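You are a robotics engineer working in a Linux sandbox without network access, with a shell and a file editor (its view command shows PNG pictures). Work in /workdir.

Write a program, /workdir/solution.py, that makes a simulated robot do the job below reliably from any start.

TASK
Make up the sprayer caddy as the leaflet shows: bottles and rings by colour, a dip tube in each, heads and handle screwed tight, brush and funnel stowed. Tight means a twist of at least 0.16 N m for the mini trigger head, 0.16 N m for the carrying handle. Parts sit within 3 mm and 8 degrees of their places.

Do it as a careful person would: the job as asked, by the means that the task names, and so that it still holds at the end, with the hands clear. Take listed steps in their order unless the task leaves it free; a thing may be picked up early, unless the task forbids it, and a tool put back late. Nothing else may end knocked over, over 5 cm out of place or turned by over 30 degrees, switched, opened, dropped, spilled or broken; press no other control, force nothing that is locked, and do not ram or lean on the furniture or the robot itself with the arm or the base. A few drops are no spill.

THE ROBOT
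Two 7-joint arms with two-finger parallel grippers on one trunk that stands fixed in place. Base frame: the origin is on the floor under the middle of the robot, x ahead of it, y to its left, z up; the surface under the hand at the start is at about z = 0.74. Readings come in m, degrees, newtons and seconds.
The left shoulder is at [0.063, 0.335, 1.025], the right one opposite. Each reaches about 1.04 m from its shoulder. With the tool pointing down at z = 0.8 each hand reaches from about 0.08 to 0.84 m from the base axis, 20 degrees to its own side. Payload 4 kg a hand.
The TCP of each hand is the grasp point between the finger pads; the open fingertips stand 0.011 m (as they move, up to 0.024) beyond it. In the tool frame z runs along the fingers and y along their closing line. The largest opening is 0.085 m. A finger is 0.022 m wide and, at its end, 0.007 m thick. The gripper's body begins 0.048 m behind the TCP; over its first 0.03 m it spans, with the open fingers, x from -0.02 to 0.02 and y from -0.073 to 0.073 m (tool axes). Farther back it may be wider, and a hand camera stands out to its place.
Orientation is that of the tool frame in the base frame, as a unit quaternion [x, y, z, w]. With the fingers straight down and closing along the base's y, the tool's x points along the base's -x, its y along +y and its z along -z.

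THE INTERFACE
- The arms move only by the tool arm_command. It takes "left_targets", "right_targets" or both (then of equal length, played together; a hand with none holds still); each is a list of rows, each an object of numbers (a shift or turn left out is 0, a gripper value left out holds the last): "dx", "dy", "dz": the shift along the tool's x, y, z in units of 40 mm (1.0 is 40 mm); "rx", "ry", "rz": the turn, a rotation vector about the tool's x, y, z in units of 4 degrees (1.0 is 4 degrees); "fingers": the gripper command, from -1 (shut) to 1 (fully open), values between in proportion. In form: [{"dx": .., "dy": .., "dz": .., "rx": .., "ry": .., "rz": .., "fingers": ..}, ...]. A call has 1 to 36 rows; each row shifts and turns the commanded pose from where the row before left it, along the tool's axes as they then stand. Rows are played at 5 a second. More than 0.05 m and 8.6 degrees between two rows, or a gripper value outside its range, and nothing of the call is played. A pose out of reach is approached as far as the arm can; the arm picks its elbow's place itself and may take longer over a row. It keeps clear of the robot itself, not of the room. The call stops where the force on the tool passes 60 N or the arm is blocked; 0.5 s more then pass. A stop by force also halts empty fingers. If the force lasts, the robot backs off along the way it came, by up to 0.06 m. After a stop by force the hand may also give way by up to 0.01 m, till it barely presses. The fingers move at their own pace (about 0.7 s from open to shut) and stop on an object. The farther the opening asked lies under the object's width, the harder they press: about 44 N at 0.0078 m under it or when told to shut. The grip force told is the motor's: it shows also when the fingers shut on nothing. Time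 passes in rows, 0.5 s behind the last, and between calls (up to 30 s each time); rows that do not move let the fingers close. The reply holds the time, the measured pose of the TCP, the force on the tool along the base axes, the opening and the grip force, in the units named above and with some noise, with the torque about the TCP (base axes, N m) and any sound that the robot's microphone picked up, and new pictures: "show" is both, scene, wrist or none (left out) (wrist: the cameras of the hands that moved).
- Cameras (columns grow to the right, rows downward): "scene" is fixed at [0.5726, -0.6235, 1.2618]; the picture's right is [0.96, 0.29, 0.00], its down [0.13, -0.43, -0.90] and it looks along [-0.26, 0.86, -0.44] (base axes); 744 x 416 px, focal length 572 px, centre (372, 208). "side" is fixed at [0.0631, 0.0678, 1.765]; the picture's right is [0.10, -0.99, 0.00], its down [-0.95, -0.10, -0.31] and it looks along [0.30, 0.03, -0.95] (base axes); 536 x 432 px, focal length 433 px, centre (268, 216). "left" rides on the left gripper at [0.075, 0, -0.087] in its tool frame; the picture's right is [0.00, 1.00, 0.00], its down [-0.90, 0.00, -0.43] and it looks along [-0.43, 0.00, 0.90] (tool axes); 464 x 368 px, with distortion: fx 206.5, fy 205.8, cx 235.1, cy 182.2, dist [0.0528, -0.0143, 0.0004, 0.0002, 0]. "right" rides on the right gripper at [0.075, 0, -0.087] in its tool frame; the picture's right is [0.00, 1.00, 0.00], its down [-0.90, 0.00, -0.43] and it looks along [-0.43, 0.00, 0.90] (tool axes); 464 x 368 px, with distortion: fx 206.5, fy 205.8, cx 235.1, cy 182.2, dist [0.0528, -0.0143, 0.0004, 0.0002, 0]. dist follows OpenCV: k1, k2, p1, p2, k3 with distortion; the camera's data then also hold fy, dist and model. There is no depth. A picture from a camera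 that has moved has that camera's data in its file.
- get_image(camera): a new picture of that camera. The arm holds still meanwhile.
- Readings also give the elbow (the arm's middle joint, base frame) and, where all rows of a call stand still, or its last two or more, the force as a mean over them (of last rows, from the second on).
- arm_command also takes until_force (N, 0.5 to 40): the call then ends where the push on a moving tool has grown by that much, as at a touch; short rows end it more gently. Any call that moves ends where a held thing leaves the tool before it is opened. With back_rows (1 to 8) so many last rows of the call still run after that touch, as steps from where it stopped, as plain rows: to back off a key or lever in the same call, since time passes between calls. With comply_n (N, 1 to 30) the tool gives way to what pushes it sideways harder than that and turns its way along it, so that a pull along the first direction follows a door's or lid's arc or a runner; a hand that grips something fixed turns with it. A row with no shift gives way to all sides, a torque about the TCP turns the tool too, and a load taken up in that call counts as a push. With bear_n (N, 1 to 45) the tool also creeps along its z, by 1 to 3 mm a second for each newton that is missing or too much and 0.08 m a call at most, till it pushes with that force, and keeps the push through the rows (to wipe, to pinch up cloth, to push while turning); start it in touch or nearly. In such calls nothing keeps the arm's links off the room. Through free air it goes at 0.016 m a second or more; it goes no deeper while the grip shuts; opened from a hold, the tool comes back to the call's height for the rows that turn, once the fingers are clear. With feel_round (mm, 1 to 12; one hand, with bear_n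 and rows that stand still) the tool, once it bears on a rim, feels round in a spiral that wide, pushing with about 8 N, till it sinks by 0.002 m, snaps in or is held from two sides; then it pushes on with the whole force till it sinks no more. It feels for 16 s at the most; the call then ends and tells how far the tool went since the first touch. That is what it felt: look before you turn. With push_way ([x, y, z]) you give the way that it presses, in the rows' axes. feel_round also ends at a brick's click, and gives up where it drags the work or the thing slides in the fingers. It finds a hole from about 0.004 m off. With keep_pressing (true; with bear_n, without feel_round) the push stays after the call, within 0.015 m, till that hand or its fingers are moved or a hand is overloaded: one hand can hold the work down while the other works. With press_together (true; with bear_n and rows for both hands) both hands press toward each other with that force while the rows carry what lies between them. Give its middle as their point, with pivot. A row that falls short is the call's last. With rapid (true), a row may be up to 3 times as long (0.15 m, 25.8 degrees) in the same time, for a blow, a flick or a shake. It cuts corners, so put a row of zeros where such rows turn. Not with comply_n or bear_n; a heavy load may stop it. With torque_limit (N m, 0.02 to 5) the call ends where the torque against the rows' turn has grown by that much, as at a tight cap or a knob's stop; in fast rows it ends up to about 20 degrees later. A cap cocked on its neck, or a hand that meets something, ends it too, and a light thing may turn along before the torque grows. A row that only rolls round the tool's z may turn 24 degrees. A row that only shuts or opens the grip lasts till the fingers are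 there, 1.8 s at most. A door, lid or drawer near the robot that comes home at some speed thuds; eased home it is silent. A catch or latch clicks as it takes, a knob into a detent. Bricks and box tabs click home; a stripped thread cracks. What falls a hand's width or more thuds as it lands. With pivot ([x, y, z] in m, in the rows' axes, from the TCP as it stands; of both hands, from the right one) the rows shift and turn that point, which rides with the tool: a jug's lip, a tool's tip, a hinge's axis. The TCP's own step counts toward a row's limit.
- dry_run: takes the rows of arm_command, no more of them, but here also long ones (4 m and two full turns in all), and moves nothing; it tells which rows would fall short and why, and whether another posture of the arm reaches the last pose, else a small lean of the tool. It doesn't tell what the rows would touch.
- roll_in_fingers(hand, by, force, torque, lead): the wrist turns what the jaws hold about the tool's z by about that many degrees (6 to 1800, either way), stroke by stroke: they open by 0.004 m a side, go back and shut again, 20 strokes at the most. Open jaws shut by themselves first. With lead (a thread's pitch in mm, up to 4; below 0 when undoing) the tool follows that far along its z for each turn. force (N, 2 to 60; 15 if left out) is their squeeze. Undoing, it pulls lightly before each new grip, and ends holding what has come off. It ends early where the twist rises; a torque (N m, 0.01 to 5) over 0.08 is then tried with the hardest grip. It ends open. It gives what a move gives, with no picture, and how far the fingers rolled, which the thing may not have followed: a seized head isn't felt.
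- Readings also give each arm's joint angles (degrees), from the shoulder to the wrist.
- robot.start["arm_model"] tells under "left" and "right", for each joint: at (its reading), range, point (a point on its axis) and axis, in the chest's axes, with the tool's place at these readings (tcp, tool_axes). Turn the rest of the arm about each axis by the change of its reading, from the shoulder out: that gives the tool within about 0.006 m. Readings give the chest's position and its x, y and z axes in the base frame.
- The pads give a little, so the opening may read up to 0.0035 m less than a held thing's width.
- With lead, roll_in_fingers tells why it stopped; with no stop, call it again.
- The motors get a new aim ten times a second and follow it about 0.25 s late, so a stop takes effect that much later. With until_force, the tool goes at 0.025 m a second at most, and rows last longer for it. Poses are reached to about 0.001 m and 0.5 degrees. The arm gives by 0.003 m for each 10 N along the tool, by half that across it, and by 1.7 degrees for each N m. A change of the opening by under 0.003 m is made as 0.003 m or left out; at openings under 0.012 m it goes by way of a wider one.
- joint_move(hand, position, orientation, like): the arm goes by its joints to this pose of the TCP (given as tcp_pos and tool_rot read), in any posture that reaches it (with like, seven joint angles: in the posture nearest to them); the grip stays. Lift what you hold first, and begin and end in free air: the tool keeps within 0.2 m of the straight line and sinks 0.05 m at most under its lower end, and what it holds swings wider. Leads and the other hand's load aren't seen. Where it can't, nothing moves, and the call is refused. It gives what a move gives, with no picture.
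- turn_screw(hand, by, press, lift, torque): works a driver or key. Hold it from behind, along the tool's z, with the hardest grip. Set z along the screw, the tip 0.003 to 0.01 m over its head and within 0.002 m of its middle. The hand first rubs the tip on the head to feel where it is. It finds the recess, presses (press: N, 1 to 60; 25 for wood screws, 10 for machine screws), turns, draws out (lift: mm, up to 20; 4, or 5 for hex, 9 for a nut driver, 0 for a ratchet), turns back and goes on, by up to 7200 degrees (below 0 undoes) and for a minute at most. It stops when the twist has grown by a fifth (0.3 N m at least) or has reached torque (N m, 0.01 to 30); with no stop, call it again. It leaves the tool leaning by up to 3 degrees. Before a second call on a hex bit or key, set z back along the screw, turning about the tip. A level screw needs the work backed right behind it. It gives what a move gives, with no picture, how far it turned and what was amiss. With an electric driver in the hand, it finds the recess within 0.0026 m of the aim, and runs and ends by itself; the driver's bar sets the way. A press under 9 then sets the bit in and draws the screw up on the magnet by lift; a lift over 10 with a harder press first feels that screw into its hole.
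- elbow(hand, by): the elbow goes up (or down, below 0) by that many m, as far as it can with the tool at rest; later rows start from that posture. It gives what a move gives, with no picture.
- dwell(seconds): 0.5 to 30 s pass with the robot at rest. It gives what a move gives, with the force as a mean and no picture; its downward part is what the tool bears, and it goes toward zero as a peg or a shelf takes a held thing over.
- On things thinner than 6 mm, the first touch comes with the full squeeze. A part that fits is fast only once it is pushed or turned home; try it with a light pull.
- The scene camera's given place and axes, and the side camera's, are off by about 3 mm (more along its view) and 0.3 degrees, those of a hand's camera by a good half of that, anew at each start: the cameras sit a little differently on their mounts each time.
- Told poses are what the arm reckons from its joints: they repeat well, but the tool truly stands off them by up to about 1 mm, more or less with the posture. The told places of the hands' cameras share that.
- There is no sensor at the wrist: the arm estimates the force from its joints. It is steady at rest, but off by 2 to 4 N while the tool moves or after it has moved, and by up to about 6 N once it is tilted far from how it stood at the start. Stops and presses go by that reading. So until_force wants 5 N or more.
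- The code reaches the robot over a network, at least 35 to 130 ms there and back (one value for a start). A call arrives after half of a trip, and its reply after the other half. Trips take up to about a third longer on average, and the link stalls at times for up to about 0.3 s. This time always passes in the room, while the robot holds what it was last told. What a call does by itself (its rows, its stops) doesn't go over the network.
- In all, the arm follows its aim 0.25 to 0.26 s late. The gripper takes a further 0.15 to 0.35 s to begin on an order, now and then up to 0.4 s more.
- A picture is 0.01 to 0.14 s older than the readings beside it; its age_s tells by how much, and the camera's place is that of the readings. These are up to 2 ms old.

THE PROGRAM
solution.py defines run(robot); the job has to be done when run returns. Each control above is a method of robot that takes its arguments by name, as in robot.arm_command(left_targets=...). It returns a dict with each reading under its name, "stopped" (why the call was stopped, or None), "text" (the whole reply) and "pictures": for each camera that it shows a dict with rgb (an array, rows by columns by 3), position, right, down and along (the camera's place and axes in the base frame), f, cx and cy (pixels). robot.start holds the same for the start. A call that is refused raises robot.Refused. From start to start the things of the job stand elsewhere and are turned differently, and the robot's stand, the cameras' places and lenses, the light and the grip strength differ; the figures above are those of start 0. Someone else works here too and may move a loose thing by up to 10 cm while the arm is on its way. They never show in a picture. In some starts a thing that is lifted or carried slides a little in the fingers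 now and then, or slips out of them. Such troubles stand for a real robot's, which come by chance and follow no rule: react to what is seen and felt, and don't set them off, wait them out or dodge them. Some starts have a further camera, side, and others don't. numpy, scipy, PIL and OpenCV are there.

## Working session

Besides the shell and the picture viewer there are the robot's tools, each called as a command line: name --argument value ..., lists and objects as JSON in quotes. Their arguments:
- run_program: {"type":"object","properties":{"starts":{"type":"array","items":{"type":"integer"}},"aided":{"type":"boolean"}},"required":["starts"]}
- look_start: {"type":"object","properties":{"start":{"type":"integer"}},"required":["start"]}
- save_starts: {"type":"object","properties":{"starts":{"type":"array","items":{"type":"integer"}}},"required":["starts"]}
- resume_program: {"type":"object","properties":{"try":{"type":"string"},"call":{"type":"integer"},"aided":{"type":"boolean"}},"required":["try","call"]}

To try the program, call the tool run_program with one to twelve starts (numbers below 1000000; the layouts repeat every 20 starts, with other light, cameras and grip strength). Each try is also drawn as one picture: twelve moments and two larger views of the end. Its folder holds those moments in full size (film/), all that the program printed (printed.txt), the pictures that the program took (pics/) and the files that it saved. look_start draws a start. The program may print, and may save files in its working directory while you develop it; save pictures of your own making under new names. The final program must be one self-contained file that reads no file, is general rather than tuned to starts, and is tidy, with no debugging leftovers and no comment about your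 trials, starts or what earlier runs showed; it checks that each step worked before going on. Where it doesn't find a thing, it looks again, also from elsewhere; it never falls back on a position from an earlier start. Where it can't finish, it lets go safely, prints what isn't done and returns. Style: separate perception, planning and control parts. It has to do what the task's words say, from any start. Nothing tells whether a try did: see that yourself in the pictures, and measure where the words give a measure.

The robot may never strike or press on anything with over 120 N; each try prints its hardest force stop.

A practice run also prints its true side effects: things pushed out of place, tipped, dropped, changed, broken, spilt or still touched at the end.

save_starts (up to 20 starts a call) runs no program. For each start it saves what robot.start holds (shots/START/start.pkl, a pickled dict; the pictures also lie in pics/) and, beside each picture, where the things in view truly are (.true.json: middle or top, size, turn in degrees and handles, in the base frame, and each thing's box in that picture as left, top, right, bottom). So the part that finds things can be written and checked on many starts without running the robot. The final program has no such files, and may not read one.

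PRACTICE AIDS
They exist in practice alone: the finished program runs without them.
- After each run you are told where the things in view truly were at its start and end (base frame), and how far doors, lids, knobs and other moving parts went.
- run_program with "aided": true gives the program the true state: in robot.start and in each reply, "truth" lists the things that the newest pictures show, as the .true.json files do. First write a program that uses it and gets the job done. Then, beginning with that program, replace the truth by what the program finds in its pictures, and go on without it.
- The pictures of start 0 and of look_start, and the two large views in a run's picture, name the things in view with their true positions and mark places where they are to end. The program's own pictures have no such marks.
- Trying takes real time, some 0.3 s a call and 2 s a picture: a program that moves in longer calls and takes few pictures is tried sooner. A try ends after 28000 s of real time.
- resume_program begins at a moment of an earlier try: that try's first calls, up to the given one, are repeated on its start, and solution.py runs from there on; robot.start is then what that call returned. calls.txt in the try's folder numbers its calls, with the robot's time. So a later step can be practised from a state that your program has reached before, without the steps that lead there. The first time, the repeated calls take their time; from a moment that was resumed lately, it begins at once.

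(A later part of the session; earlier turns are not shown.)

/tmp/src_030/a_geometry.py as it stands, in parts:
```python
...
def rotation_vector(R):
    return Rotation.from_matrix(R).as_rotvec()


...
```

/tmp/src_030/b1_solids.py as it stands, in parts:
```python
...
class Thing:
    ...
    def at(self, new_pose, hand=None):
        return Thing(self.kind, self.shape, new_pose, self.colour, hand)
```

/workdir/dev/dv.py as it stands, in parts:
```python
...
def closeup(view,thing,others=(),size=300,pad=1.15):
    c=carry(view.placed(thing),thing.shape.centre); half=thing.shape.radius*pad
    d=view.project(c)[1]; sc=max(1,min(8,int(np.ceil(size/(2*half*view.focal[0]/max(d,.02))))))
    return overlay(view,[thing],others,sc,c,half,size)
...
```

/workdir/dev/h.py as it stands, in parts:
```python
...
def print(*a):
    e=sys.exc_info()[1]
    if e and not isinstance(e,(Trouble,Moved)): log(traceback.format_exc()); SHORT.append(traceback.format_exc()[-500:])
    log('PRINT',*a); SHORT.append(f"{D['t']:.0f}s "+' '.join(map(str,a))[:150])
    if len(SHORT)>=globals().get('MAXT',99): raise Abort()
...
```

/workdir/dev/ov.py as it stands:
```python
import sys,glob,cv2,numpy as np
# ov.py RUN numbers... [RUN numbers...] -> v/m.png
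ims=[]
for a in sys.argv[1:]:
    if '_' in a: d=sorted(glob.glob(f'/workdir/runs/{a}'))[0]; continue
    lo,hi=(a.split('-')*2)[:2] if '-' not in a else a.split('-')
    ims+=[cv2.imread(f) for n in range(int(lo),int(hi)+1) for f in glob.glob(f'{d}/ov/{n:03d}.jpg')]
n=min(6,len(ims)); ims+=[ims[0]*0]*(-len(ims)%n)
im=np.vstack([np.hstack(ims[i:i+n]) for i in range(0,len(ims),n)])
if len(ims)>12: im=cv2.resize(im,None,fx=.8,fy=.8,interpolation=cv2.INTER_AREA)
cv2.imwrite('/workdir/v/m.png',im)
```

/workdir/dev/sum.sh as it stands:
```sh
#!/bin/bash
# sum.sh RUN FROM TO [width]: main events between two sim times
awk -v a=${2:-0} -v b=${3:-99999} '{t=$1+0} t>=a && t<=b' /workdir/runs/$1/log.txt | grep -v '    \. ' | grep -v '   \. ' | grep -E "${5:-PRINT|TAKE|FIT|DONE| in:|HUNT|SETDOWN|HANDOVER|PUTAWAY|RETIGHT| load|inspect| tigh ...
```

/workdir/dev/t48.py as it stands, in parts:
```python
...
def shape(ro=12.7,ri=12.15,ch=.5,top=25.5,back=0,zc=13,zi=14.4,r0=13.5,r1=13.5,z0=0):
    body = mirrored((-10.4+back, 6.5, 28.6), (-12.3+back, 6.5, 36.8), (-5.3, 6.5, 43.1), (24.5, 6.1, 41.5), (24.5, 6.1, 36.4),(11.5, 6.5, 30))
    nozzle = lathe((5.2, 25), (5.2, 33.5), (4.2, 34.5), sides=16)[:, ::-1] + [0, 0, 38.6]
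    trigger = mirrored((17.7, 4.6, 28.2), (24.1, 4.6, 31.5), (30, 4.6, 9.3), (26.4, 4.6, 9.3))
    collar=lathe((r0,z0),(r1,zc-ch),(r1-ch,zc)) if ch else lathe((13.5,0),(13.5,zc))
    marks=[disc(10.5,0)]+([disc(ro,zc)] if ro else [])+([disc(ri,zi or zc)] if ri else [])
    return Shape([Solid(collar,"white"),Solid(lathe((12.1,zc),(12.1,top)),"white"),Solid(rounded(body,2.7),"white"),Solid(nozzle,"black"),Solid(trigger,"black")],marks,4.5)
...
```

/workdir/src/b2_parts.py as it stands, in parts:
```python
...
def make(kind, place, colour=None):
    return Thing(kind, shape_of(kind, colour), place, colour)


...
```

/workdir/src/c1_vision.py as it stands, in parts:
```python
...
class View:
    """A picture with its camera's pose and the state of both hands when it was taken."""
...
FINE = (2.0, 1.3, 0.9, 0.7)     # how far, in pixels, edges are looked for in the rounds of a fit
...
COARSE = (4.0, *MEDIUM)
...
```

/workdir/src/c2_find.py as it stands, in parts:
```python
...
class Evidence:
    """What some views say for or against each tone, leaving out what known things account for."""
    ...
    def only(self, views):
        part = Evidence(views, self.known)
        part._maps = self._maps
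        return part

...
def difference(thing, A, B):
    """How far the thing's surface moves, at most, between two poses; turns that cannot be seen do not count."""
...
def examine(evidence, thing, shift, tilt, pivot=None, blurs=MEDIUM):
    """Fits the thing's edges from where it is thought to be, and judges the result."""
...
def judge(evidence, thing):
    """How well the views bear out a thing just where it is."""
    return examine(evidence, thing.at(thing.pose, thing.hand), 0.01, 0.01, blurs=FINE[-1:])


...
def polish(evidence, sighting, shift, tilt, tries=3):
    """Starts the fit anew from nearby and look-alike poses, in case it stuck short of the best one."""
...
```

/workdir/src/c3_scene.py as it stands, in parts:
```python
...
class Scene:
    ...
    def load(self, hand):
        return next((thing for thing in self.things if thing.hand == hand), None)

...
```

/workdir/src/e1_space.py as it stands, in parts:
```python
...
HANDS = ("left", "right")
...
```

```bash
cd /workdir; cat > dev/t63.py <<'E'
from cp import *
def mk(e):
    i,cam,pic,png,mount,tools,openings,col,things=e
    v=View(dict(pic,rgb=cv2.imdecode(png,1)),mount,cam if cam in HANDS else None,tools,openings,col); v.things=[make(k,P,c).at(P,h) for k,P,c,h in things]; v.index=i; return v
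C=pickle.load(open('/workdir/dev/offers.pkl','rb'))
def dp(A,B): return f"d{((B[:3,3]-A[:3,3])*1000).round(1)} r{np.degrees(rotation_vector(B[:3,:3]@A[:3,:3].T)).round(1)}"
def setup(c):
    own=mk(c['own']); tk=[mk(e) for e in c['taker']]; things=tk[-1].things; part=next(t for t in things if t.hand); others=[t for t in things if t is not part]
    return own,tk,part,others
if __name__=='__main__':
    c=[c for c in C if c['run']=='031_start38' and 'v148' in c['line']][0]
    own,tk,part,others=setup(c)
    ev=Evidence(tk,others); sp=(3,min(6,np.degrees(0.004/part.shape.radius)))
    a=examine(ev,part.at(part.pose,part.hand),*sp,blurs=COARSE); b=polish(ev,a,*sp,tries=2+5*(a.support<.65))
    j=examine(Evidence(tk+[own],others),part.at(part.pose,part.hand),*sp,blurs=COARSE)
    k=examine(ev,j.thing.at(j.thing.pose,part.hand),1.2,1.5,blurs=FINE)
    rows=[]
    for n,s in (('prior',judge(ev,part)),('a',a),('b',b),('joint',j),('k',k)):
        print(n,f'{s.support:.2f} {s.match:.2f}',s.edges,dp(part.pose,s.thing.pose),[round(judge(ev.only([v]),s.thing).support,2) for v in tk+[own]])
        rows.append(np.vstack([closeup(v,s.thing,others,300,1.3) for v in tk+[own]]))
    cv2.imwrite('/workdir/v/m.png',np.hstack(rows)[...,::-1])
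E
python3 dev/t63.py
```

```text
prior 0.62 -0.07 263 d[-0.  0.  0.] r[ 0. -0. -0.] [np.float64(0.65), np.float64(0.6), np.float64(0.66)]
a 0.71 -0.06 253 d[-7.5 -0.5 -1.1] r[ 1.  -0.6 -0.8] [np.float64(0.75), np.float64(0.67), np.float64(0.14)]
b 0.73 -0.01 253 d[-8.9 -1.9 -1.1] r[-0.  -0.8  1.2] [np.float64(0.76), np.float64(0.74), np.float64(0.13)]
joint 0.67 0.12 571 d[-0.3  0.1  0.3] r[-0.  -0.2 -0.1] [np.float64(0.7), np.float64(0.65), np.float64(0.65)]
k 0.69 -0.02 253 d[-2.1 -0.4  0.5] r[ 1.2  1.3 -0. ] [np.float64(0.68), np.float64(0.67), np.float64(0.39)]
```

View /workdir/v/m.png

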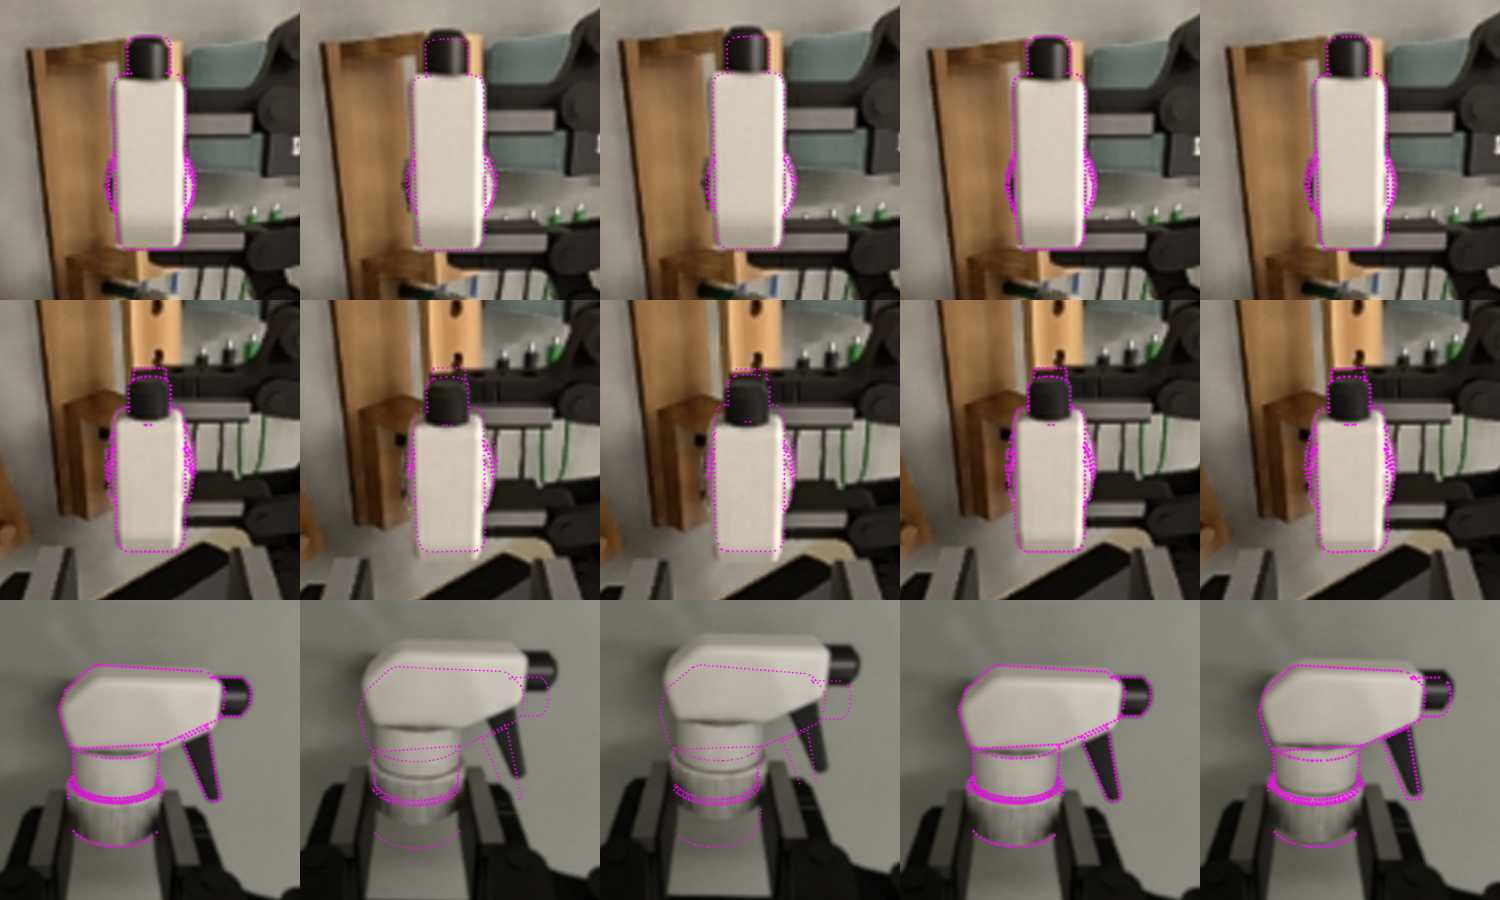

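```bash
cd /workdir; cat > dev/t64.py <<'E'
from t63 import *
for n,c in enumerate(C):
    own,tk,part,others=setup(c)
    if not tk: continue
    ev=Evidence(tk,others); sp=(3,min(6,np.degrees(0.004/part.shape.radius)))
    a=examine(ev,part.at(part.pose,part.hand),*sp,blurs=COARSE); b=polish(ev,a,*sp,tries=2+5*(a.support<.65))
    evj=Evidence(tk+[own],others)
    j=examine(evj,part.at(part.pose,part.hand),*sp,blurs=COARSE)
    j=polish(evj,j,*sp,tries=2+5*(j.support<.6))
    j=max(j,examine(evj,b.thing.at(b.thing.pose,part.hand),*sp,blurs=COARSE),key=lambda s:s.quality)
    f=lambda s:' '.join(f'{judge(ev.only([v]),s.thing).support:.2f}' for v in tk+[own])
    print(n,c['run'][1:3]+c['run'][9:],part.kind,f'old {b.support:.2f} [{f(b)}] {difference(part,part.pose,b.thing.pose)*1e3:.1f} | new {j.support:.2f} [{f(j)}] {difference(part,part.pose,j.thing.pose)*1e3:.1f} | o-n {np.linalg.norm(b.thing.centre-j.thing.centre)*1e3:.1f}',' '.join(c['nxt'].split()[5:])[:40].split('r[')[0],flush=True)
E
python3 dev/t64.py > /tmp/t64.txt; awk '{print}' /tmp/t64.txt | cut -c1-130 | awk 'NR%2==1 || /38/' | head -80
```

```text
0 2920 head old 0.67 [0.73 0.63 0.45] 5.2 | new 0.62 [0.66 0.48 0.67] 0.8 | o-n 2.0 m-0.17 s0.85 d[-2.4 -0.3 0.1] 
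2 2920 handle old 0.71 [0.67 0.74 0.42] 5.5 | new 0.71 [0.59 0.75 0.73] 5.2 | o-n 1.1 m0.31 s0.71 d[-0.6 -0.4 0.6] 
4 2921 handle old 0.75 [0.72 0.76 0.32] 6.6 | new 0.64 [0.51 0.55 0.73] 1.9 | o-n 5.7 m0.38 s0.77 d[ 0.1 -0.1 0.5] 
6 2922 head old 0.73 [0.65 0.76 0.20] 4.3 | new 0.67 [0.65 0.70 0.65] 2.9 | o-n 4.1 m-0.08 s0.74 d[ 0. -0.3 -2.6] 
8 2924 head old 0.74 [0.78 0.73 0.49] 4.5 | new 0.70 [0.79 0.71 0.58] 4.4 | o-n 0.4 m-0.30 s0.79 d[ 2.2 -1. -1.9] 
10 2924 head old 0.68 [0.74 0.70 0.49] 6.5 | new 0.63 [0.66 0.63 0.61] 4.9 | o-n 1.6 m-0.34 s0.79 d[ 3.4 -0.6 -1.8] 
12 2925 head old 0.70 [0.74 0.64 0.29] 8.1 | new 0.66 [0.66 0.63 0.67] 3.6 | o-n 5.2 m-0.10 s0.67 d[-0.9 0.5 1.2] 
14 2925 head old 0.69 [0.72 0.61 0.55] 3.0 | new 0.70 [0.74 0.61 0.69] 1.6 | o-n 0.6 m0.01 s0.68 d[-2.3 0.4 -1.7] 
16 2926 head old 0.70 [0.75 0.65 0.32] 3.9 | new 0.63 [0.69 0.64 0.55] 3.3 | o-n 1.7 m-0.39 s0.77 d[-1.5 -1.1 0.9] 
18 2926 head old 0.74 [0.68 0.77 0.36] 1.2 | new 0.65 [0.65 0.74 0.63] 1.2 | o-n 0.9 m-0.19 s0.81 d[ 2.1 -0.2 -1.6] 
20 2927 head old 0.78 [0.76 0.78 0.64] 2.3 | new 0.74 [0.78 0.77 0.67] 1.9 | o-n 0.2 m-0.03 s0.86 d[ 0.4 -0.2 -0.8] 
22 2927 head old 0.66 [0.69 0.62 0.43] 6.2 | new 0.63 [0.62 0.62 0.65] 0.9 | o-n 2.5 m0.01 s0.82 d[-1.7 -0.4 0.3] 
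23 2927 handle old 0.76 [0.74 0.77 0.32] 4.3 | new 0.73 [0.67 0.58 0.81] 4.0 | o-n 1.5 m0.38 s0.72 d[0.3 0.8 1.9] 
24 2928 head old 0.76 [0.73 0.73 0.33] 3.6 | new 0.64 [0.73 0.62 0.61] 2.3 | o-n 1.1 m-0.41 s0.87 d[ 0.6 -0.4 -0.6] 
26 2928 head old 0.75 [0.72 0.74 0.37] 3.0 | new 0.67 [0.70 0.71 0.60] 2.9 | o-n 0.9 m-0.14 s0.73 d[-0. 0.6 0.5] 
28 2929 head old 0.66 [0.71 0.62 0.26] 6.4 | new 0.69 [0.72 0.53 0.80] 1.2 | o-n 2.1 m-0.10 s0.68 d[-2.7 0.8 0.6] 
30 2929 head old 0.73 [0.76 0.68 0.33] 2.6 | new 0.66 [0.71 0.67 0.62] 1.4 | o-n 1.6 m-0.16 s0.74 d[-0.7 0.2 0.2] 
32 2929 handle old 0.78 [0.78 0.78 0.14] 8.2 | new 0.63 [0.49 0.61 0.68] 4.2 | o-n 6.6 m0.02 s0.70 d[-0. 0.4 1.6] 
34 3023 head old 0.73 [0.72 0.75 0.33] 6.3 | new 0.59 [0.55 0.56 0.61] 3.3 | o-n 3.0 m-0.46 s0.81 d[ 2. -0.1 -2.4] 
36 3023 handle old 0.69 [0.72 0.68 0.14] 6.1 | new 0.64 [0.50 0.47 0.72] 0.6 | o-n 4.1 m0.32 s0.70 d[-0. -0.4 0.5] 
38 3026 head old 0.68 [0.69 0.66 0.27] 3.6 | new 0.64 [0.61 0.64 0.65] 1.4 | o-n 1.5 m-0.39 s0.74 d[-0.9 -1.2 0.4] 
40 3026 head old 0.67 [0.64 0.68 0.41] 4.9 | new 0.63 [0.57 0.56 0.65] 2.6 | o-n 2.7 m-0.26 s0.66 d[ 0.3 -0.1 2.4] 
42 3030 head old 0.66 [0.72 0.59 0.46] 8.7 | new 0.64 [0.65 0.62 0.62] 3.4 | o-n 2.1 m-0.33 s0.85 d[-3.5 0.5 0.6] 
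44 3030 head old 0.61 [0.64 0.57 0.31] 11.8 | new 0.66 [0.67 0.53 0.69] 5.8 | o-n 3.5 m-0.19 s0.67 d[4.4 0.1 2.1] 
46 3031 head old 0.79 [0.77 0.80 0.19] 3.7 | new 0.67 [0.76 0.64 0.65] 0.5 | o-n 3.1 m-0.25 s0.85 d[-0.6 -0.7 -0.2] 
48 3031 head old 0.67 [0.66 0.68 0.35] 5.0 | new 0.62 [0.58 0.66 0.60] 3.0 | o-n 2.9 m0.15 s0.73 d[-0.2 0.1 0.2] 
50 3032 head old 0.76 [0.80 0.72 0.47] 2.6 | new 0.74 [0.79 0.71 0.71] 2.9 | o-n 1.4 m-0.52 s0.82 d[ 1. 0.3 -0.4] 
52 3032 head old 0.71 [0.73 0.69 0.65] 4.0 | new 0.70 [0.74 0.63 0.72] 2.1 | o-n 1.2 m-0.12 s0.80 d[-0.7 -0.2 -0.9] 
54 3033 head old 0.69 [0.73 0.68 0.30] 9.6 | new 0.62 [0.66 0.63 0.60] 1.9 | o-n 5.6 m-0.00 s0.73 d[-1.5 -0.1 -3.6] 
56 3033 head old 0.73 [0.72 0.73 0.36] 3.1 | new 0.65 [0.69 0.69 0.62] 1.9 | o-n 1.0 m-0.34 s0.84 d[ 1.1 -0.2 -0.9] 
58 3034 head old 0.77 [0.77 0.74 0.34] 5.3 | new 0.73 [0.71 0.76 0.73] 1.2 | o-n 1.3 m-0.33 s0.81 d[ 3.2 -0.6 -2.2] 
60 3034 head old 0.69 [0.74 0.65 0.27] 8.0 | new 0.69 [0.68 0.60 0.73] 7.3 | o-n 2.2 m-0.28 s0.83 d[ 0.4 0. -0.7] 
62 3034 funnel old 0.82 [0.78 0.83 0.25] 2.0 | new 0.78 [0.72 0.81 0.86] 1.4 | o-n 1.9 m-0.01 s0.76 d[-1. -0.7 0.7] 
64 3035 head old 0.67 [0.69 0.63 0.47] 4.3 | new 0.65 [0.67 0.59 0.70] 4.4 | o-n 1.0 m-0.05 s0.70 d[-0.7 0.3 -0.5] 
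66 3035 head old 0.67 [0.72 0.62 0.28] 6.9 | new 0.61 [0.66 0.56 0.59] 2.5 | o-n 4.4 m-0.17 s0.64 d[-0.7 -0.4 -1.4] 
68 3035 funnel old 0.78 [0.70 0.82 0.12] 5.9 | new 0.65 [0.48 0.61 0.82] 3.4 | o-n 4.1 m0.03 s0.79 d[ 0.1 1.8 -0.4] 
70 3036 head old 0.74 [0.75 0.74 0.23] 3.9 | new 0.65 [0.71 0.71 0.51] 5.6 | o-n 3.7 m-0.41 s0.84 d[-0.4 0.5 -0.3] 
72 3036 handle old 0.70 [0.75 0.65 0.39] 4.7 | new 0.66 [0.57 0.62 0.72] 1.7 | o-n 3.9 m0.38 s0.70 d[-0.4 -0.8 0.8] 
74 3037 head old 0.70 [0.72 0.67 0.50] 2.9 | new 0.66 [0.71 0.65 0.63] 2.7 | o-n 0.9 m-0.22 s0.75 d[ 0.9 0.6 -0.1] 
76 3037 handle old 0.26 [0.18 0.31 0.21] 12.2 | new 0.36 [0.26 0.24 0.48] 13.9 | o-n 7.4 the left hand does not see the handle wh
78 3037 handle old 0.22 [0.18 0.28 0.23] 27.7 | new 0.40 [0.18 0.26 0.56] 14.9 | o-n 11.3 the left hand does not see the handle wh
80 3037 handle old 0.33 [0.32 0.33 0.16] 18.4 | new 0.38 [0.18 0.28 0.51] 9.0 | o-n 13.3 the left hand does not see the handle wh
81 3037 handle old 0.25 [0.23 0.26 0.13] 25.7 | new 0.38 [0.17 0.24 0.50] 9.0 | o-n 21.6 the left hand does not see the handle wh
82 3037 brush old 0.71 [0.71 0.68 0.59] 3.9 | new 0.65 [0.73 0.64 0.59] 3.2 | o-n 0.3 m-0.47 s0.68 d[-0.1 0.5 -1.8] 
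84 3134 head old 0.78 [0.76 0.77 0.63] 2.9 | new 0.77 [0.76 0.78 0.76] 2.2 | o-n 0.5 m-0.16 s0.70 d[ 0.4 -0.2 0.3] 
86 3134 handle old 0.83 [0.83 0.82 0.24] 7.1 | new 0.70 [0.50 0.72 0.74] 3.6 | o-n 6.1 m0.22 s0.76 d[ 0.6 0.6 -0.2] 
88 3135 head old 0.68 [0.67 0.64 0.33] 7.2 | new 0.65 [0.67 0.62 0.67] 3.0 | o-n 4.9 m-0.01 s0.61 d[2.4 0. 0.3] 
90 3135 head old 0.66 [0.71 0.59 0.46] 6.5 | new 0.64 [0.69 0.59 0.66] 2.6 | o-n 1.7 m-0.18 s0.72 d[-2. 0.1 -0.8] 
92 3137 head old 0.73 [0.73 0.71 0.27] 5.5 | new 0.67 [0.72 0.77 0.58] 4.6 | o-n 2.3 m-0.25 s0.84 d[-1.4 0.6 -0.8] 
94 3137 head old 0.69 [0.67 0.72 0.38] 1.9 | new 0.65 [0.65 0.68 0.62] 1.4 | o-n 0.9 m-0.14 s0.75 d[1.9 0.4 1. ] 
95 3138 head old 0.62 [0.65 0.57 0.42] 5.5 | new 0.58 [0.53 0.46 0.66] 1.3 | o-n 2.7 m-0.30 s0.66 d[-1.3 0.5 0.2] 
96 3138 head old 0.75 [0.77 0.71 0.47] 1.4 | new 0.66 [0.73 0.66 0.62] 1.4 | o-n 0.6 m-0.31 s0.73 d[-0.1 0.4 1.7] 
97 3138 head old 0.72 [0.71 0.71 0.35] 5.9 | new 0.62 [0.63 0.53 0.65] 4.3 | o-n 2.7 m-0.46 s0.84 d[ 0.7 -0.2 -1.3] 
98 3138 head old 0.73 [0.76 0.74 0.13] 10.1 | new 0.67 [0.70 0.65 0.65] 0.6 | o-n 9.1 the left hand did not get hold of the he
99 3138 head old 0.72 [0.74 0.71 0.14] 9.4 | new 0.67 [0.75 0.64 0.66] 0.4 | o-n 8.9 the left hand did not get hold of the he
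100 3138 head old 0.72 [0.73 0.70 0.14] 9.1 | new 0.60 [0.55 0.60 0.62] 2.7 | o-n 7.9 the left hand did not get hold of the he
101 3138 head old 0.72 [0.71 0.69 0.14] 10.0 | new 0.61 [0.56 0.62 0.62] 1.1 | o-n 8.9 the left hand did not get hold of the he
102 3138 head old 0.69 [0.70 0.69 0.10] 9.7 | new 0.62 [0.59 0.68 0.60] 2.7 | o-n 6.3 the left hand did not get hold of the he
103 3138 head old 0.72 [0.78 0.65 0.14] 8.6 | new 0.64 [0.65 0.66 0.62] 3.3 | o-n 7.5 the left hand did not get hold of the he
104 3138 head old 0.71 [0.71 0.69 0.12] 10.4 | new 0.59 [0.62 0.55 0.61] 3.0 | o-n 6.9 the left hand did not get hold of the he
105 3138 handle old 0.71 [0.73 0.68 0.24] 4.4 | new 0.67 [0.58 0.52 0.74] 0.7 | o-n 3.0 m0.26 s0.65 d[-0.2 0. 1.4] 
106 3139 head old 0.75 [0.77 0.75 0.51] 2.8 | new 0.73 [0.79 0.72 0.69] 1.6 | o-n 0.6 m-0.13 s0.72 d[-1. 0.4 0.3] 
108 3140 head old 0.69 [0.73 0.63 0.39] 4.8 | new 0.65 [0.66 0.59 0.69] 1.5 | o-n 0.9 m0.19 s0.76 d[-3.2 0. 0.9] 
110 3140 handle old 0.73 [0.73 0.72 0.21] 6.3 | new 0.61 [0.53 0.51 0.65] 4.3 | o-n 4.6 m0.04 s0.66 d[0.4 1.1 0.3] 
112 3141 handle old 0.73 [0.69 0.77 0.41] 5.9 | new 0.71 [0.63 0.65 0.76] 3.9 | o-n 3.6 m0.38 s0.70 d[ 0.2 -0.2 0.4] 
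114 3143 head old 0.77 [0.71 0.82 0.26] 8.0 | new 0.63 [0.65 0.68 0.60] 4.6 | o-n 1.6 m-0.49 s0.83 d[ 0.6 0.3 -1.3] 
116 3143 handle old 0.73 [0.73 0.73 0.48] 4.9 | new 0.66 [0.56 0.54 0.71] 1.4 | o-n 2.4 m0.25 s0.67 d[ 0.1 -0.6 -0.1] 
118 3144 head old 0.59 [0.63 0.52 0.10] 8.7 | new 0.59 [0.54 0.53 0.64] 4.0 | o-n 3.9 m-0.20 s0.66 d[-1.1 0.5 -2.2] 
120 3144 head old 0.62 [0.62 0.60 0.19] 4.9 | new 0.61 [0.59 0.59 0.63] 3.8 | o-n 2.9 m-0.44 s0.72 d[0. 0.1 1. ] 
```

```bash
cd /workdir; dev/sum.sh 031_start44 640 1100 190 "PRINT|TAKE|FIT|DONE| in:|HUNT|SETDOWN|HANDOVER|PUTAWAY| load|inspect|search|False| cross| aim" | head -70
```

```text
644s c418 u81  in: tube True calls 2 d[ 1.2 -0.1  0.3] r[ 0.  -0.2 -0.1] seat [0.6014 0.1206 0.7626]
650s c423 u81  inspect tube at the yellow pocket True m-0.14 s0.57 d[ 0.4 -0.3  2.1] r[ 0.8 -0.   0.1]  v104 ov122
650s c423 u81 DONE tube at the yellow pocket
650s c423 u82 TAKE tube left tilt 12 w12 at [ 0.6228 -0.0929  0.8638] cost 0.35 open 0.026 rise 0.096 0.0015
670s c436 u83  load tube m-0.34 s0.58 d[-1.  -0.5  0. ] r[ 0.  -0.1 -0. ] [ 22.5  -0.5 111.5]  v107  px1.3 ov125
670s c436 u83 FIT tube at the red pocket left tilt 12 w12 at [0.502  0.2239 0.8763] cost 0.21 open 0.026 rise 0.091
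674s c439 u83  aim [0.5034 0.2248 0.7626] d[ 0.4 -0.   0. ] r[0. 0. 0.] ov126
678s c444 u84  load tube m-0.10 s0.73 d[-0.1 -0.6 -0. ] r[ 0.1  0.2 -0.1] [ 23.3  -0.6 111.5]  v109  px0.7 ov127
678s c444 u85  cross tube True m0.26 s0.79 63 d[-0.9 -0.3  1.1] r[-0.1 -0.1  0. ] v109 v110 ov128
678s c444 u85  aim [0.5034 0.2247 0.7626] d[ 0.7 -0.   0. ] r[0. 0. 0.] ov129
688s c446 u85  in: tube True calls 2 d[1.1 0.1 1.6] r[ 0.1  0.  -0.1] seat [0.5034 0.2247 0.7626]
694s c451 u85  inspect tube at the red pocket False m-0.07 s0.42 d[0.9 0.4 2.3] r[0.2 0.2 0.2]  v111 ov130
712s c461 u86  inspect tube at the red pocket False m0.00 s0.40 d[2.3 0.8 0.7] r[ 0.2 -0.3 -0.4]  v114 ov131
712s c461 u86 PRINT Trouble: the tube at the red pocket does not sit as it should.
734s c483 u87 search tube m-0.50 s0.38 False [0.4909 0.0719 0.7485] tilt 85  ov132
734s c483 u88 search tube m0.01 s0.42 False [0.5063 0.2253 0.8121] tilt 0  ov133
765s c510 u90 search tube m-0.09 s0.38 False [ 0.5261 -0.1733  0.7492] tilt 88  ov134
765s c510 u91 search tube m-0.09 s0.38 False [ 0.5261 -0.1733  0.7492] tilt 88  ov135
765s c510 u92 search tube m-0.48 s0.34 False [0.4983 0.0804 0.748 ] tilt 84  ov136
765s c510 u93 search tube m-0.80 s0.26 False [ 0.5527 -0.1008  0.7989] tilt 0  ov137
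765s c510 u94 search tube m-0.12 s0.36 False [ 0.5261 -0.1755  0.7499] tilt 90  ov138
765s c510 u95 search tube m-0.47 s0.38 False [0.4847 0.0858 0.7455] tilt 89  ov139
765s c510 u96 search tube m-0.58 s0.36 False [0.7553 0.3549 0.7603] tilt 81  ov140
765s c510 u96 search tube m-0.06 s0.38 False [ 0.8507 -0.0368  0.7541] tilt 81  ov141
765s c510 u97 search tube m-0.09 s0.39 False [ 0.8494 -0.0349  0.7551] tilt 80  ov142
765s c510 u98 search tube m-0.19 s0.41 False [0.8369 0.3387 0.7562] tilt 90  ov143
782s c520 u98 search tube m-0.27 s0.09 False [ 0.7985 -0.0578  0.7481] tilt 87  ov144
782s c520 u100 search tube m-0.12 s0.68 True [0.5056 0.2256 0.8119] tilt 0  ov145
782s c520 u100 HUNT tube None 0
782s c520 u101 TAKE tube right tilt 12 w12 at [ 0.6598 -0.0909  0.8638] cost 0.35 open 0.026 rise 0.096 0.0015
806s c533 u102  load tube m-0.07 s0.82 d[-0.6  1.1  0. ] r[-0.1 -0.2  0.1] [ 22.6   1.1 111.7]  v134  px1.5 ov148
806s c533 u102 FIT tube at the blue pocket right tilt 12 w12 at [0.5024 0.125  0.8765] cost 0.23 open 0.026 rise 0.091
809s c536 u102  aim [0.5016 0.1242 0.7626] d[ 0.4 -0.2  0. ] r[0. 0. 0.] ov149
813s c541 u102  load tube m-0.29 s0.78 d[0.5 1.  0. ] r[-0.2  0.3  0.1] [ 23.7   1.  111.6]  v136  px0.8 ov150
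813s c541 u102  cross tube True m0.28 s0.84 64 d[-0.3  0.  -0.7] r[-0.1 -0.1 -0. ] v136 v137 ov151
813s c541 u102  aim [0.5016 0.1242 0.7626] d[ 0.4 -0.   0. ] r[0. 0. 0.] ov152
822s c543 u102  in: tube True calls 2 d[ 0.9  0.5 -0.6] r[ 0.2 -0.3 -0.1] seat [0.5016 0.1242 0.7626]
828s c548 u102  inspect tube at the blue pocket True m-0.13 s0.51 d[0.7 0.1 0.5] r[-0.1  0.8 -0.1]  v138 ov153
828s c548 u102 DONE tube at the blue pocket
828s c548 u104 TAKE tube left tilt 12 w12 at [0.5061 0.2256 0.8766] cost 0.23 open 0.026 rise 0.096 0.0015
842s c556 u104  recheck tube False m-0.13 s0.43 d[0. 0. 0.] r[0. 0. 0.]  v140 ov155
842s c556 u104 PRINT Not where it was: tube.
852s c566 u105 search tube m-0.53 s0.33 False [0.4757 0.0864 0.7509] tilt 82  ov156
852s c566 u106 search tube m0.03 s0.41 False [0.5064 0.2254 0.8119] tilt 0  ov157
884s c593 u108 search tube m-0.08 s0.38 False [ 0.5262 -0.1733  0.7485] tilt 90  ov158
884s c593 u109 search tube m-0.08 s0.38 False [ 0.5262 -0.1733  0.7485] tilt 90  ov159
884s c593 u110 search tube m-0.47 s0.32 False [0.5004 0.0801 0.7505] tilt 85  ov160
884s c593 u111 search tube m-0.80 s0.30 False [ 0.6635 -0.0907  0.7997] tilt 0  ov161
884s c593 u112 search tube m-0.13 s0.38 False [ 0.5258 -0.1751  0.7491] tilt 93  ov162
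884s c593 u114 search tube m-0.45 s0.37 False [0.5134 0.0773 0.7451] tilt 91  ov163
884s c593 u115 search tube m-0.53 s0.34 False [0.7615 0.356  0.7454] tilt 78  ov164
884s c593 u115 search tube m-0.08 s0.47 False [ 0.8508 -0.0362  0.7572] tilt 83  ov165
884s c593 u116 search tube m-0.09 s0.36 False [ 0.8505 -0.0263  0.7515] tilt 82  ov166
884s c593 u117 search tube m-0.17 s0.41 False [0.844  0.3437 0.751 ] tilt 82  ov167
905s c603 u118 search tube m-0.13 s0.35 False [ 0.5363 -0.1999  0.7474] tilt 87  ov168
905s c603 u119 search tube m-0.19 s0.35 False [ 0.5246 -0.1759  0.7491] tilt 86  ov169
921s c614 u120 search tube m-0.50 s0.26 False [0.481  0.0806 0.7472] tilt 90  ov170
921s c614 u122 search tube m-0.10 s0.60 True [0.4789 0.121  0.782 ] tilt 23  ov171
921s c614 u122 HUNT tube None 0
921s c614 u129 PRINT Trouble: no way to take and fit the tube at the red pocket.
941s c626 u136 PRINT Trouble: no way to take and fit the tube at the red pocket.
950s c628 u142 PRINT Trouble: no way to take and fit the tube at the red pocket.
958s c630 u148 PRINT Trouble: no way to take and fit the tube at the red pocket.
967s c632 u154 PRINT Trouble: no way to take and fit the tube at the red pocket.
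975s c634 u161 PRINT Trouble: no way to take and fit the tube at the red pocket.
983s c636 u167 PRINT Trouble: no way to take and fit the tube at the red pocket.
991s c638 u168 TAKE head right tilt 3 w27 at [0.494  0.0096 0.7894] cost 0.30 open 0.041 rise 0.016 0.0015
1017s c652 u169  load head m0.02 s0.66 d[ 0.5  1.5 -0.4] r[ 0.3 -0.5 -1.8] [ 5.1  1.5 17.8]  v163  px2.0 ov174
1017s c652 u169 HANDOVER head left [ 0.5147 -0.0132  1.0127] 0.16
1045s c668 u170  load head m-0.20 s0.66 d[-1.1  0.5 -2.2] r[-1.  -2.3 -0.6] [-1.1  0.5 51.2]  v166  px1.9 ov176
```

```bash
cd /workdir; python3 dev/ov.py 031_start44 122 129-131 133 145 153-155 157 170-171; grep -h "inspect tube" runs/0{29,30,31}_*/log.txt | awk '{print $11,$12}' | sort | awk '{printf "%s ", $2}' | tr ' ' '\n' | sort | uniq -c | tr '\n' ' '; echo; for k in bottle ring head handle funnel brush; do echo -n "$k: "; grep -h "inspect .*$k" runs/0{29,30,31}_*/log.txt | grep -o " s0\.[0-9]*" | sort | head -12 | tr '\n' ' '; echo; done; grep -n "def tube_shape" -A8 src/b2_parts.py; grep -n "def bottle_shape" -A12 src/b2_parts.py;  grep -n "def ring_shape" -A5 src/b2_parts.py
```

```text
      1 s0.29       1 s0.33       1 s0.40       1 s0.42       1 s0.43       2 s0.46       4 s0.48       2 s0.49       2 s0.50       3 s0.51       2 s0.52       7 s0.53       5 s0.54       3 s0.55       1 s0.56       5 s0.57       4 s0.58       3 s0.59       7 s0.60       4 s0.61       7 s0.62       3 s0.63       5 s0.64       4 s0.65       5 s0.66       6 s0.67       5 s0.68       4 s0.69       4 s0.70       4 s0.71       2 s0.72       4 s0.73       3 s0.74       1 s0.75       3 s0.76       1 s0.78 
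bottle:  s0.53  s0.53  s0.54  s0.55  s0.55  s0.56  s0.56  s0.58  s0.58  s0.59  s0.60  s0.60 
ring:  s0.74  s0.77  s0.77  s0.77  s0.77  s0.78  s0.78  s0.78  s0.78  s0.78  s0.79  s0.79 
head:  s0.36  s0.49  s0.54  s0.57  s0.57  s0.57  s0.58  s0.58  s0.58  s0.58  s0.58  s0.59 
handle:  s0.70  s0.70  s0.71  s0.73  s0.73  s0.73  s0.74  s0.74  s0.74  s0.74  s0.74  s0.74 
funnel:  s0.65  s0.66  s0.69  s0.76  s0.76  s0.77  s0.79  s0.79  s0.81  s0.81  s0.82  s0.82 
brush:  s0.65  s0.69  s0.69  s0.73  s0.73  s0.74  s0.75  s0.75  s0.77  s0.78  s0.78  s0.79 
31:def tube_shape(_):
32-    return Shape([Solid(lathe((6, 86), (5.8, 97), (5, 98)), "white"), Solid(lathe((9.6, 84.9), (9.6, 86.3)), "white"),
33-                  Solid(lathe((6.1, 72), (6.5, 77), (6.5, 84.9)), "white"),
34-                  Solid(lathe((2.1, 10), (2.1, 72), sides=12), "white"),
35-                  Solid(lathe((2.6, 0), (4.1, 3), (4.1, 10), sides=16), "blue")], spacing=3.5)
36-
37-
38-def brush_shape(_):
39-    return Shape([Solid(lathe((5.9, 0), (5.9, 64)), "teal"), Solid(lathe((7.5, 64), (7.5, 100)))],
21:def bottle_shape(colour):
22-    body = np.vstack([slab(19.5, 19.5, 4.5, 0), slab(21, 21, 5, 1.5, 72), lathe((15.3, 77.6))])
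23-    return Shape([Solid(body, "milky"), Solid(lathe((9.7, 77.6), (9.7, 101)), "milky")],
24-                 [Solid(slab(21.15, 21.15, 5, 35, 66), colour), disc(7.5, 101)], 8)
25-
26-
27-def ring_shape(colour):
28-    return Shape([Solid(lathe((16, 0), (16, 9), sides=32), colour)], [disc(10.8, 0), disc(10.8, 9)], 3.5)
29-
30-
31-def tube_shape(_):
32-    return Shape([Solid(lathe((6, 86), (5.8, 97), (5, 98)), "white"), Solid(lathe((9.6, 84.9), (9.6, 86.3)), "white"),
33-                  Solid(lathe((6.1, 72), (6.5, 77), (6.5, 84.9)), "white"),
27:def ring_shape(colour):
28-    return Shape([Solid(lathe((16, 0), (16, 9), sides=32), colour)], [disc(10.8, 0), disc(10.8, 9)], 3.5)
29-
30-
31-def tube_shape(_):
32-    return Shape([Solid(lathe((6, 86), (5.8, 97), (5, 98)), "white"), Solid(lathe((9.6, 84.9), (9.6, 86.3)), "white"),
```

View /workdir/v/m.png

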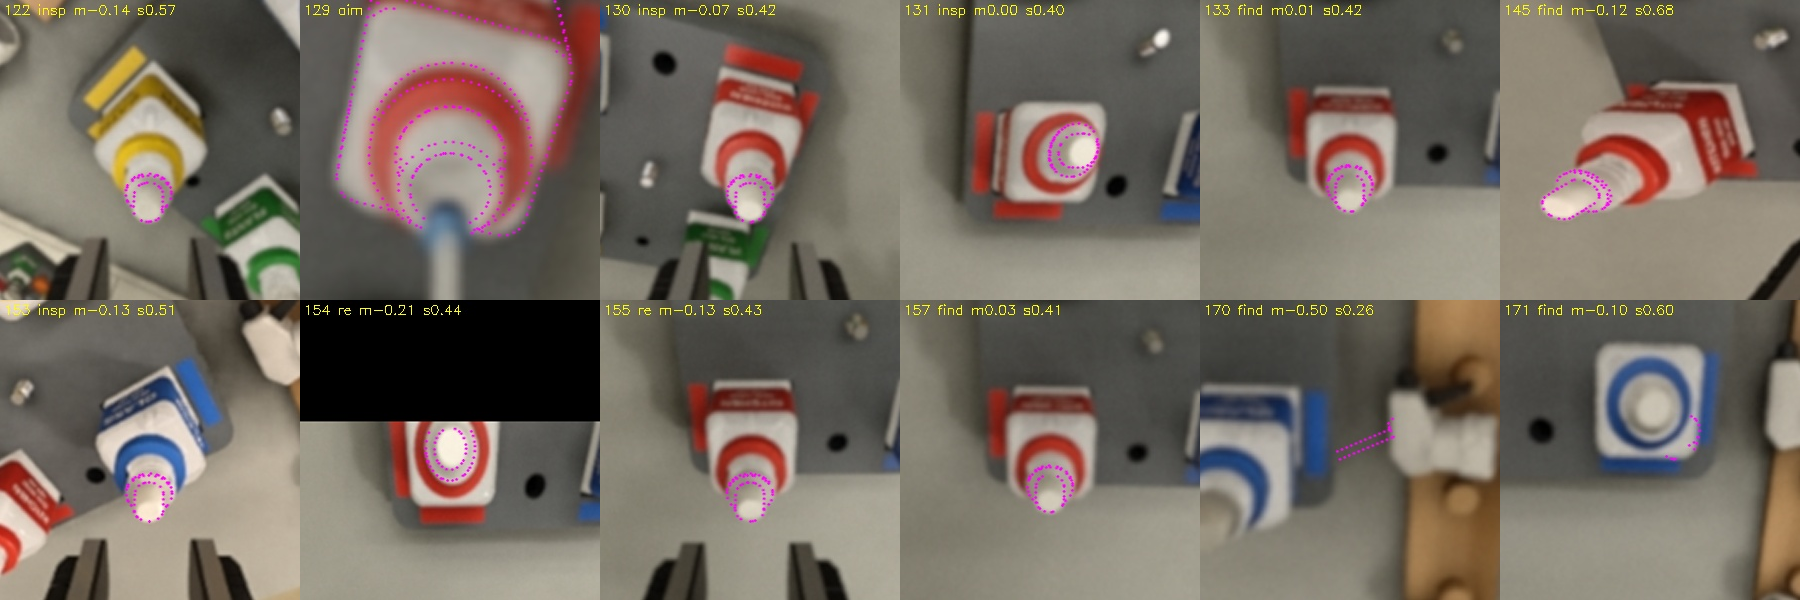

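```bash
cd /workdir; cat src/f2_moves.py; grep "inspect .*False" runs/0{29,30,31}_*/log.txt | cut -c1-170
```

```text
# ======================================================================================
# Control: getting about and looking round
# ======================================================================================

GUARD = 12.0        # the push, in newtons, at which a move among the things gives up
PITCHED = turn(Y, -25) @ FACING         # the hand's camera looks straight down


class Pilot:
    """Moves the hands along planned routes and takes the pictures that the scene needs."""

    def __init__(self, body, scene):
        self.body, self.scene = body, scene

    def posture(self, hand):
        return Posture(self.body.joints(hand), self.body.tool(hand), self.body.opening(hand), self.scene.load(hand))

    def space(self, hand):
        arm, other = self.body.arms[OTHER[hand]], self.posture(OTHER[hand])
        return Space(self.body.arms[hand], self.scene.resting + other.bodies(), self.scene.bench,
                     np.vstack([arm.balls(other.joints)[0], arm.trunk]))

    def check_load(self, hand):
        part = self.scene.load(hand)
        if part and not self.body.holds(hand):
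            raise Trouble(f"the {part.name} slipped out of the {hand} hand")

    def creep(self, hand, *stops, still=0):
        """A straight move that gives up at a touch."""
        arrived = self.body.move(hand, *stops, step=0.01, still=still, until_force=GUARD)
        self.check_load(hand)
        if not arrived:
            raise Trouble(f"the {hand} hand met something on its way")

    def route(self, hand, goal):
        return Router(self.space(hand), self.posture(hand), goal).find()

    def follow(self, hand, legs):
        posture = self.posture(hand)
        for leg in legs:
            start, end = self.body.tool(hand), leg.poses[-1]
            if leg.postures is not None:
                arrived = self.body.move_joints(hand, leg.poses, leg.postures)
            elif posture.lowest(end) < min(OPEN_AIR, posture.lowest(start) + 0.02):
                arrived = self.body.move(hand, end, step=0.01, until_force=GUARD)
            else:
                arrived = self.body.move(hand, end, step=0.03 if posture.lowest(start) < OPEN_AIR else 0.045)
            self.check_load(hand)
            if not arrived or gap(self.body.tool(hand), end) > 0.01:
                raise Trouble(f"the {hand} hand was held up on its way")

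    def rise(self, hand):
        """Lifts a hand that is down among the things by a little; False if it is above them already."""
        is_low = self.posture(hand).lowest(self.body.tool(hand)) < OPEN_AIR
        if is_low:
            self.creep(hand, shifted(self.body.tool(hand), 0.04 * Z))
        return is_low

    def travel(self, hand, goal):
        legs = self.route(hand, goal)
        if legs is None and self.rise(hand):
            legs = self.route(hand, goal)
        if legs is None:
            raise Trouble(f"no free route for the {hand} hand")
        self.follow(hand, legs)

    def park(self, hand):
        if gap(self.body.tool(hand), PARKED[hand]) > 0.01:
            self.travel(hand, PARKED[hand])

    def look(self, hand):
        self.body.rest(hand)
        self.check_load(hand)
        return self.body.look(hand)

    def reach_any(self, hand, tools):
        """Moves the hand to the first of the tool poses that it can get to; False if there is none."""
        space, posture = self.space(hand), self.posture(hand)
        q, margins = self.body.arms[hand].solve(tools)
        for T, usable in zip(tools, (margins > 2) & (space.elbow_room(q) > 0.012)):
            if usable and space.carrying(T, posture.opening, posture.load) > Router.MARGIN:
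                legs = self.route(hand, T)
                if legs is not None:
                    self.follow(hand, legs)
                    return True
        return False

    def look_from(self, hand, tools):
        return self.look(hand) if self.reach_any(hand, tools) else None

    def overlook(self, hand, tool, point):
        """Views (one or none) from straight above a point, with the hand turned as it will be for its work there."""
        aside = (point - carry(tool, CAMERA[:3, 3])) * [1, 1, 0]
        rise = max(0.02, OPEN_AIR + 0.005 - self.posture(hand).lowest(tool))
        view = self.look_from(hand, [shifted(tool, share * aside + (rise + more) * Z)
                                     for share in (1, 0.6, 0) for more in (0, 0.03, 0.06)])
        return [view] if view else []

    def scan(self, hand, stations):
        """Views from those of the stations (x, y, z, rotation) that the hand can get to, or near to."""
        views = []
        for *place, rotation in stations:
            inward = unit([0.45 - place[0], self.body.arms[hand].shoulder[1] / 2 - place[1], 0])
            views.append(self.look_from(hand, [pose(place + pull * inward + rise * Z, rotation)
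                                               for pull in (0, 0.04, 0.08) for rise in (0, 0.03, 0.06)]))
        return [view for view in views if view]

    def scan_table(self):
        """Views of the whole table from both hands, which also calibrate their cameras."""
        left = min(0.33, self.scene.bench.wall - 0.1)
        stations = dict(left=[(0.375, left, 1.02, FACING), (0.49, left, 1.0, PITCHED), (0.49, 0.18, 1.0, PITCHED), (0.375, 0.18, 1.02, FACING)],
                        right=[(0.375, -0.22, 1.02, FACING), (0.51, -0.22, 1.0, PITCHED), (0.51, -0.02, 1.0, PITCHED), (0.375, -0.02, 1.02, FACING)])
        views = []
        for hand in HANDS:
            self.park(OTHER[hand])
            if not self.scene.load(hand):
                self.body.grip(hand, WIDEST)
            views += self.scan(hand, stations[hand])
        return views

    def scan_round(self, point, height=0.95):
        """Views of the table round a point from the nearer hand, or the one that is empty."""
        hand = min(HANDS, key=lambda hand: abs(self.body.arms[hand].shoulder[1] - point[1]) + 0.3 * bool(self.scene.load(hand)))
        self.park(OTHER[hand])
        if not self.scene.load(hand):
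            self.body.grip(hand, WIDEST)
        x, y = np.clip(point[:2], [0.3, -0.25], [0.62, self.scene.bench.wall - 0.12])
        return self.scan(hand, [(x + dx, y + dy, height, FACING) for dx, dy in ((-0.07, -0.06), (0.03, 0.0), (-0.07, 0.06))])
runs/029_start26/log.txt:1219s c734 u81  inspect head at the blue pocket False m-0.61 s0.36 d[-2.  -2.3 -1.7] r[  0.6   0.4 -23.8]  v124 ov140
runs/029_start26/log.txt:1535s c918 u103  inspect brush False m0.21 s0.84 d[ 0.1 -0.   4.3] r[-0.2  1.6  0.1]  v149 ov165
runs/029_start28/log.txt:472s c295 u47  inspect tube at the green pocket False m-0.14 s0.43 d[0.2 0.5 0.4] r[-0.1  0.6 -0. ]  v65 ov80
runs/030_start30/log.txt:1880s c1100 u115  inspect brush False m0.19 s0.84 d[ 0.4 -0.9  4.6] r[-1.7  0.6 -0.4]  v180 ov191
runs/030_start33/log.txt:1180s c744 u77  inspect head at the red pocket False m-0.43 s0.60 d[ 2.3 -4.3 -1.8] r[-0.   2.6  0. ]  v123 ov138
runs/030_start35/log.txt:754s c470 u60  inspect head at the green pocket False m-0.28 s0.58 d[ 0.4 -0.6  4.5] r[0.3 0.3 0. ]  v99 ov114
runs/030_start35/log.txt:1264s c755 u77  inspect head at the blue pocket False m-0.19 s0.54 d[ 3.1 -2.6  2.7] r[ 0.1 -4.1 -0.1]  v134 ov143
runs/030_start35/log.txt:1741s c1035 u107  inspect brush False m-0.27 s0.79 d[-0.5 -0.5  4.2] r[-1.3  1.7  0.1]  v177 ov185
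runs/030_start37/log.txt:1831s c1077 u126  inspect brush False m-0.11 s0.82 d[ 0.5 -0.3  4.1] r[-0.5  0.3 -0. ]  v194 ov197
runs/031_start37/log.txt:659s c431 u70  inspect tube at the blue pocket False m-0.16 s0.33 d[-0.1  0.1  2.1] r[0.  0.  0.1]  v106 ov122
runs/031_start37/log.txt:1732s c993 u116  inspect brush False m0.25 s0.78 d[0.2 0.  4.8] r[ 1.1  1.  -0.1]  v181 ov198
runs/031_start38/log.txt:590s c390 u63  inspect tube at the blue pocket False m-0.24 s0.29 d[-0.5 -0.2 -0.1] r[0.6 0.5 0.1]  v96 ov111
runs/031_start40/log.txt:1526s c876 u114  inspect brush False m0.05 s0.75 d[-0.5 -1.   4. ] r[-1.6  1.2 -0.1]  v159 ov183
runs/031_start42/log.txt:1598s c900 u124  inspect brush False m-0.01 s0.86 d[ 0.6 -0.7  4.4] r[-1.   0.2 -0.3]  v167 ov190
runs/031_start44/log.txt:694s c451 u85  inspect tube at the red pocket False m-0.07 s0.42 d[0.9 0.4 2.3] r[0.2 0.2 0.2]  v111 ov130
runs/031_start44/log.txt:712s c461 u86  inspect tube at the red pocket False m0.00 s0.40 d[2.3 0.8 0.7] r[ 0.2 -0.3 -0.4]  v114 ov131
runs/031_start44/log.txt:1187s c751 u176  inspect head at the green pocket False m-0.54 s0.57 d[-1.  -4.7 -2.2] r[0.9 0.6 0. ]  v174 ov187
```

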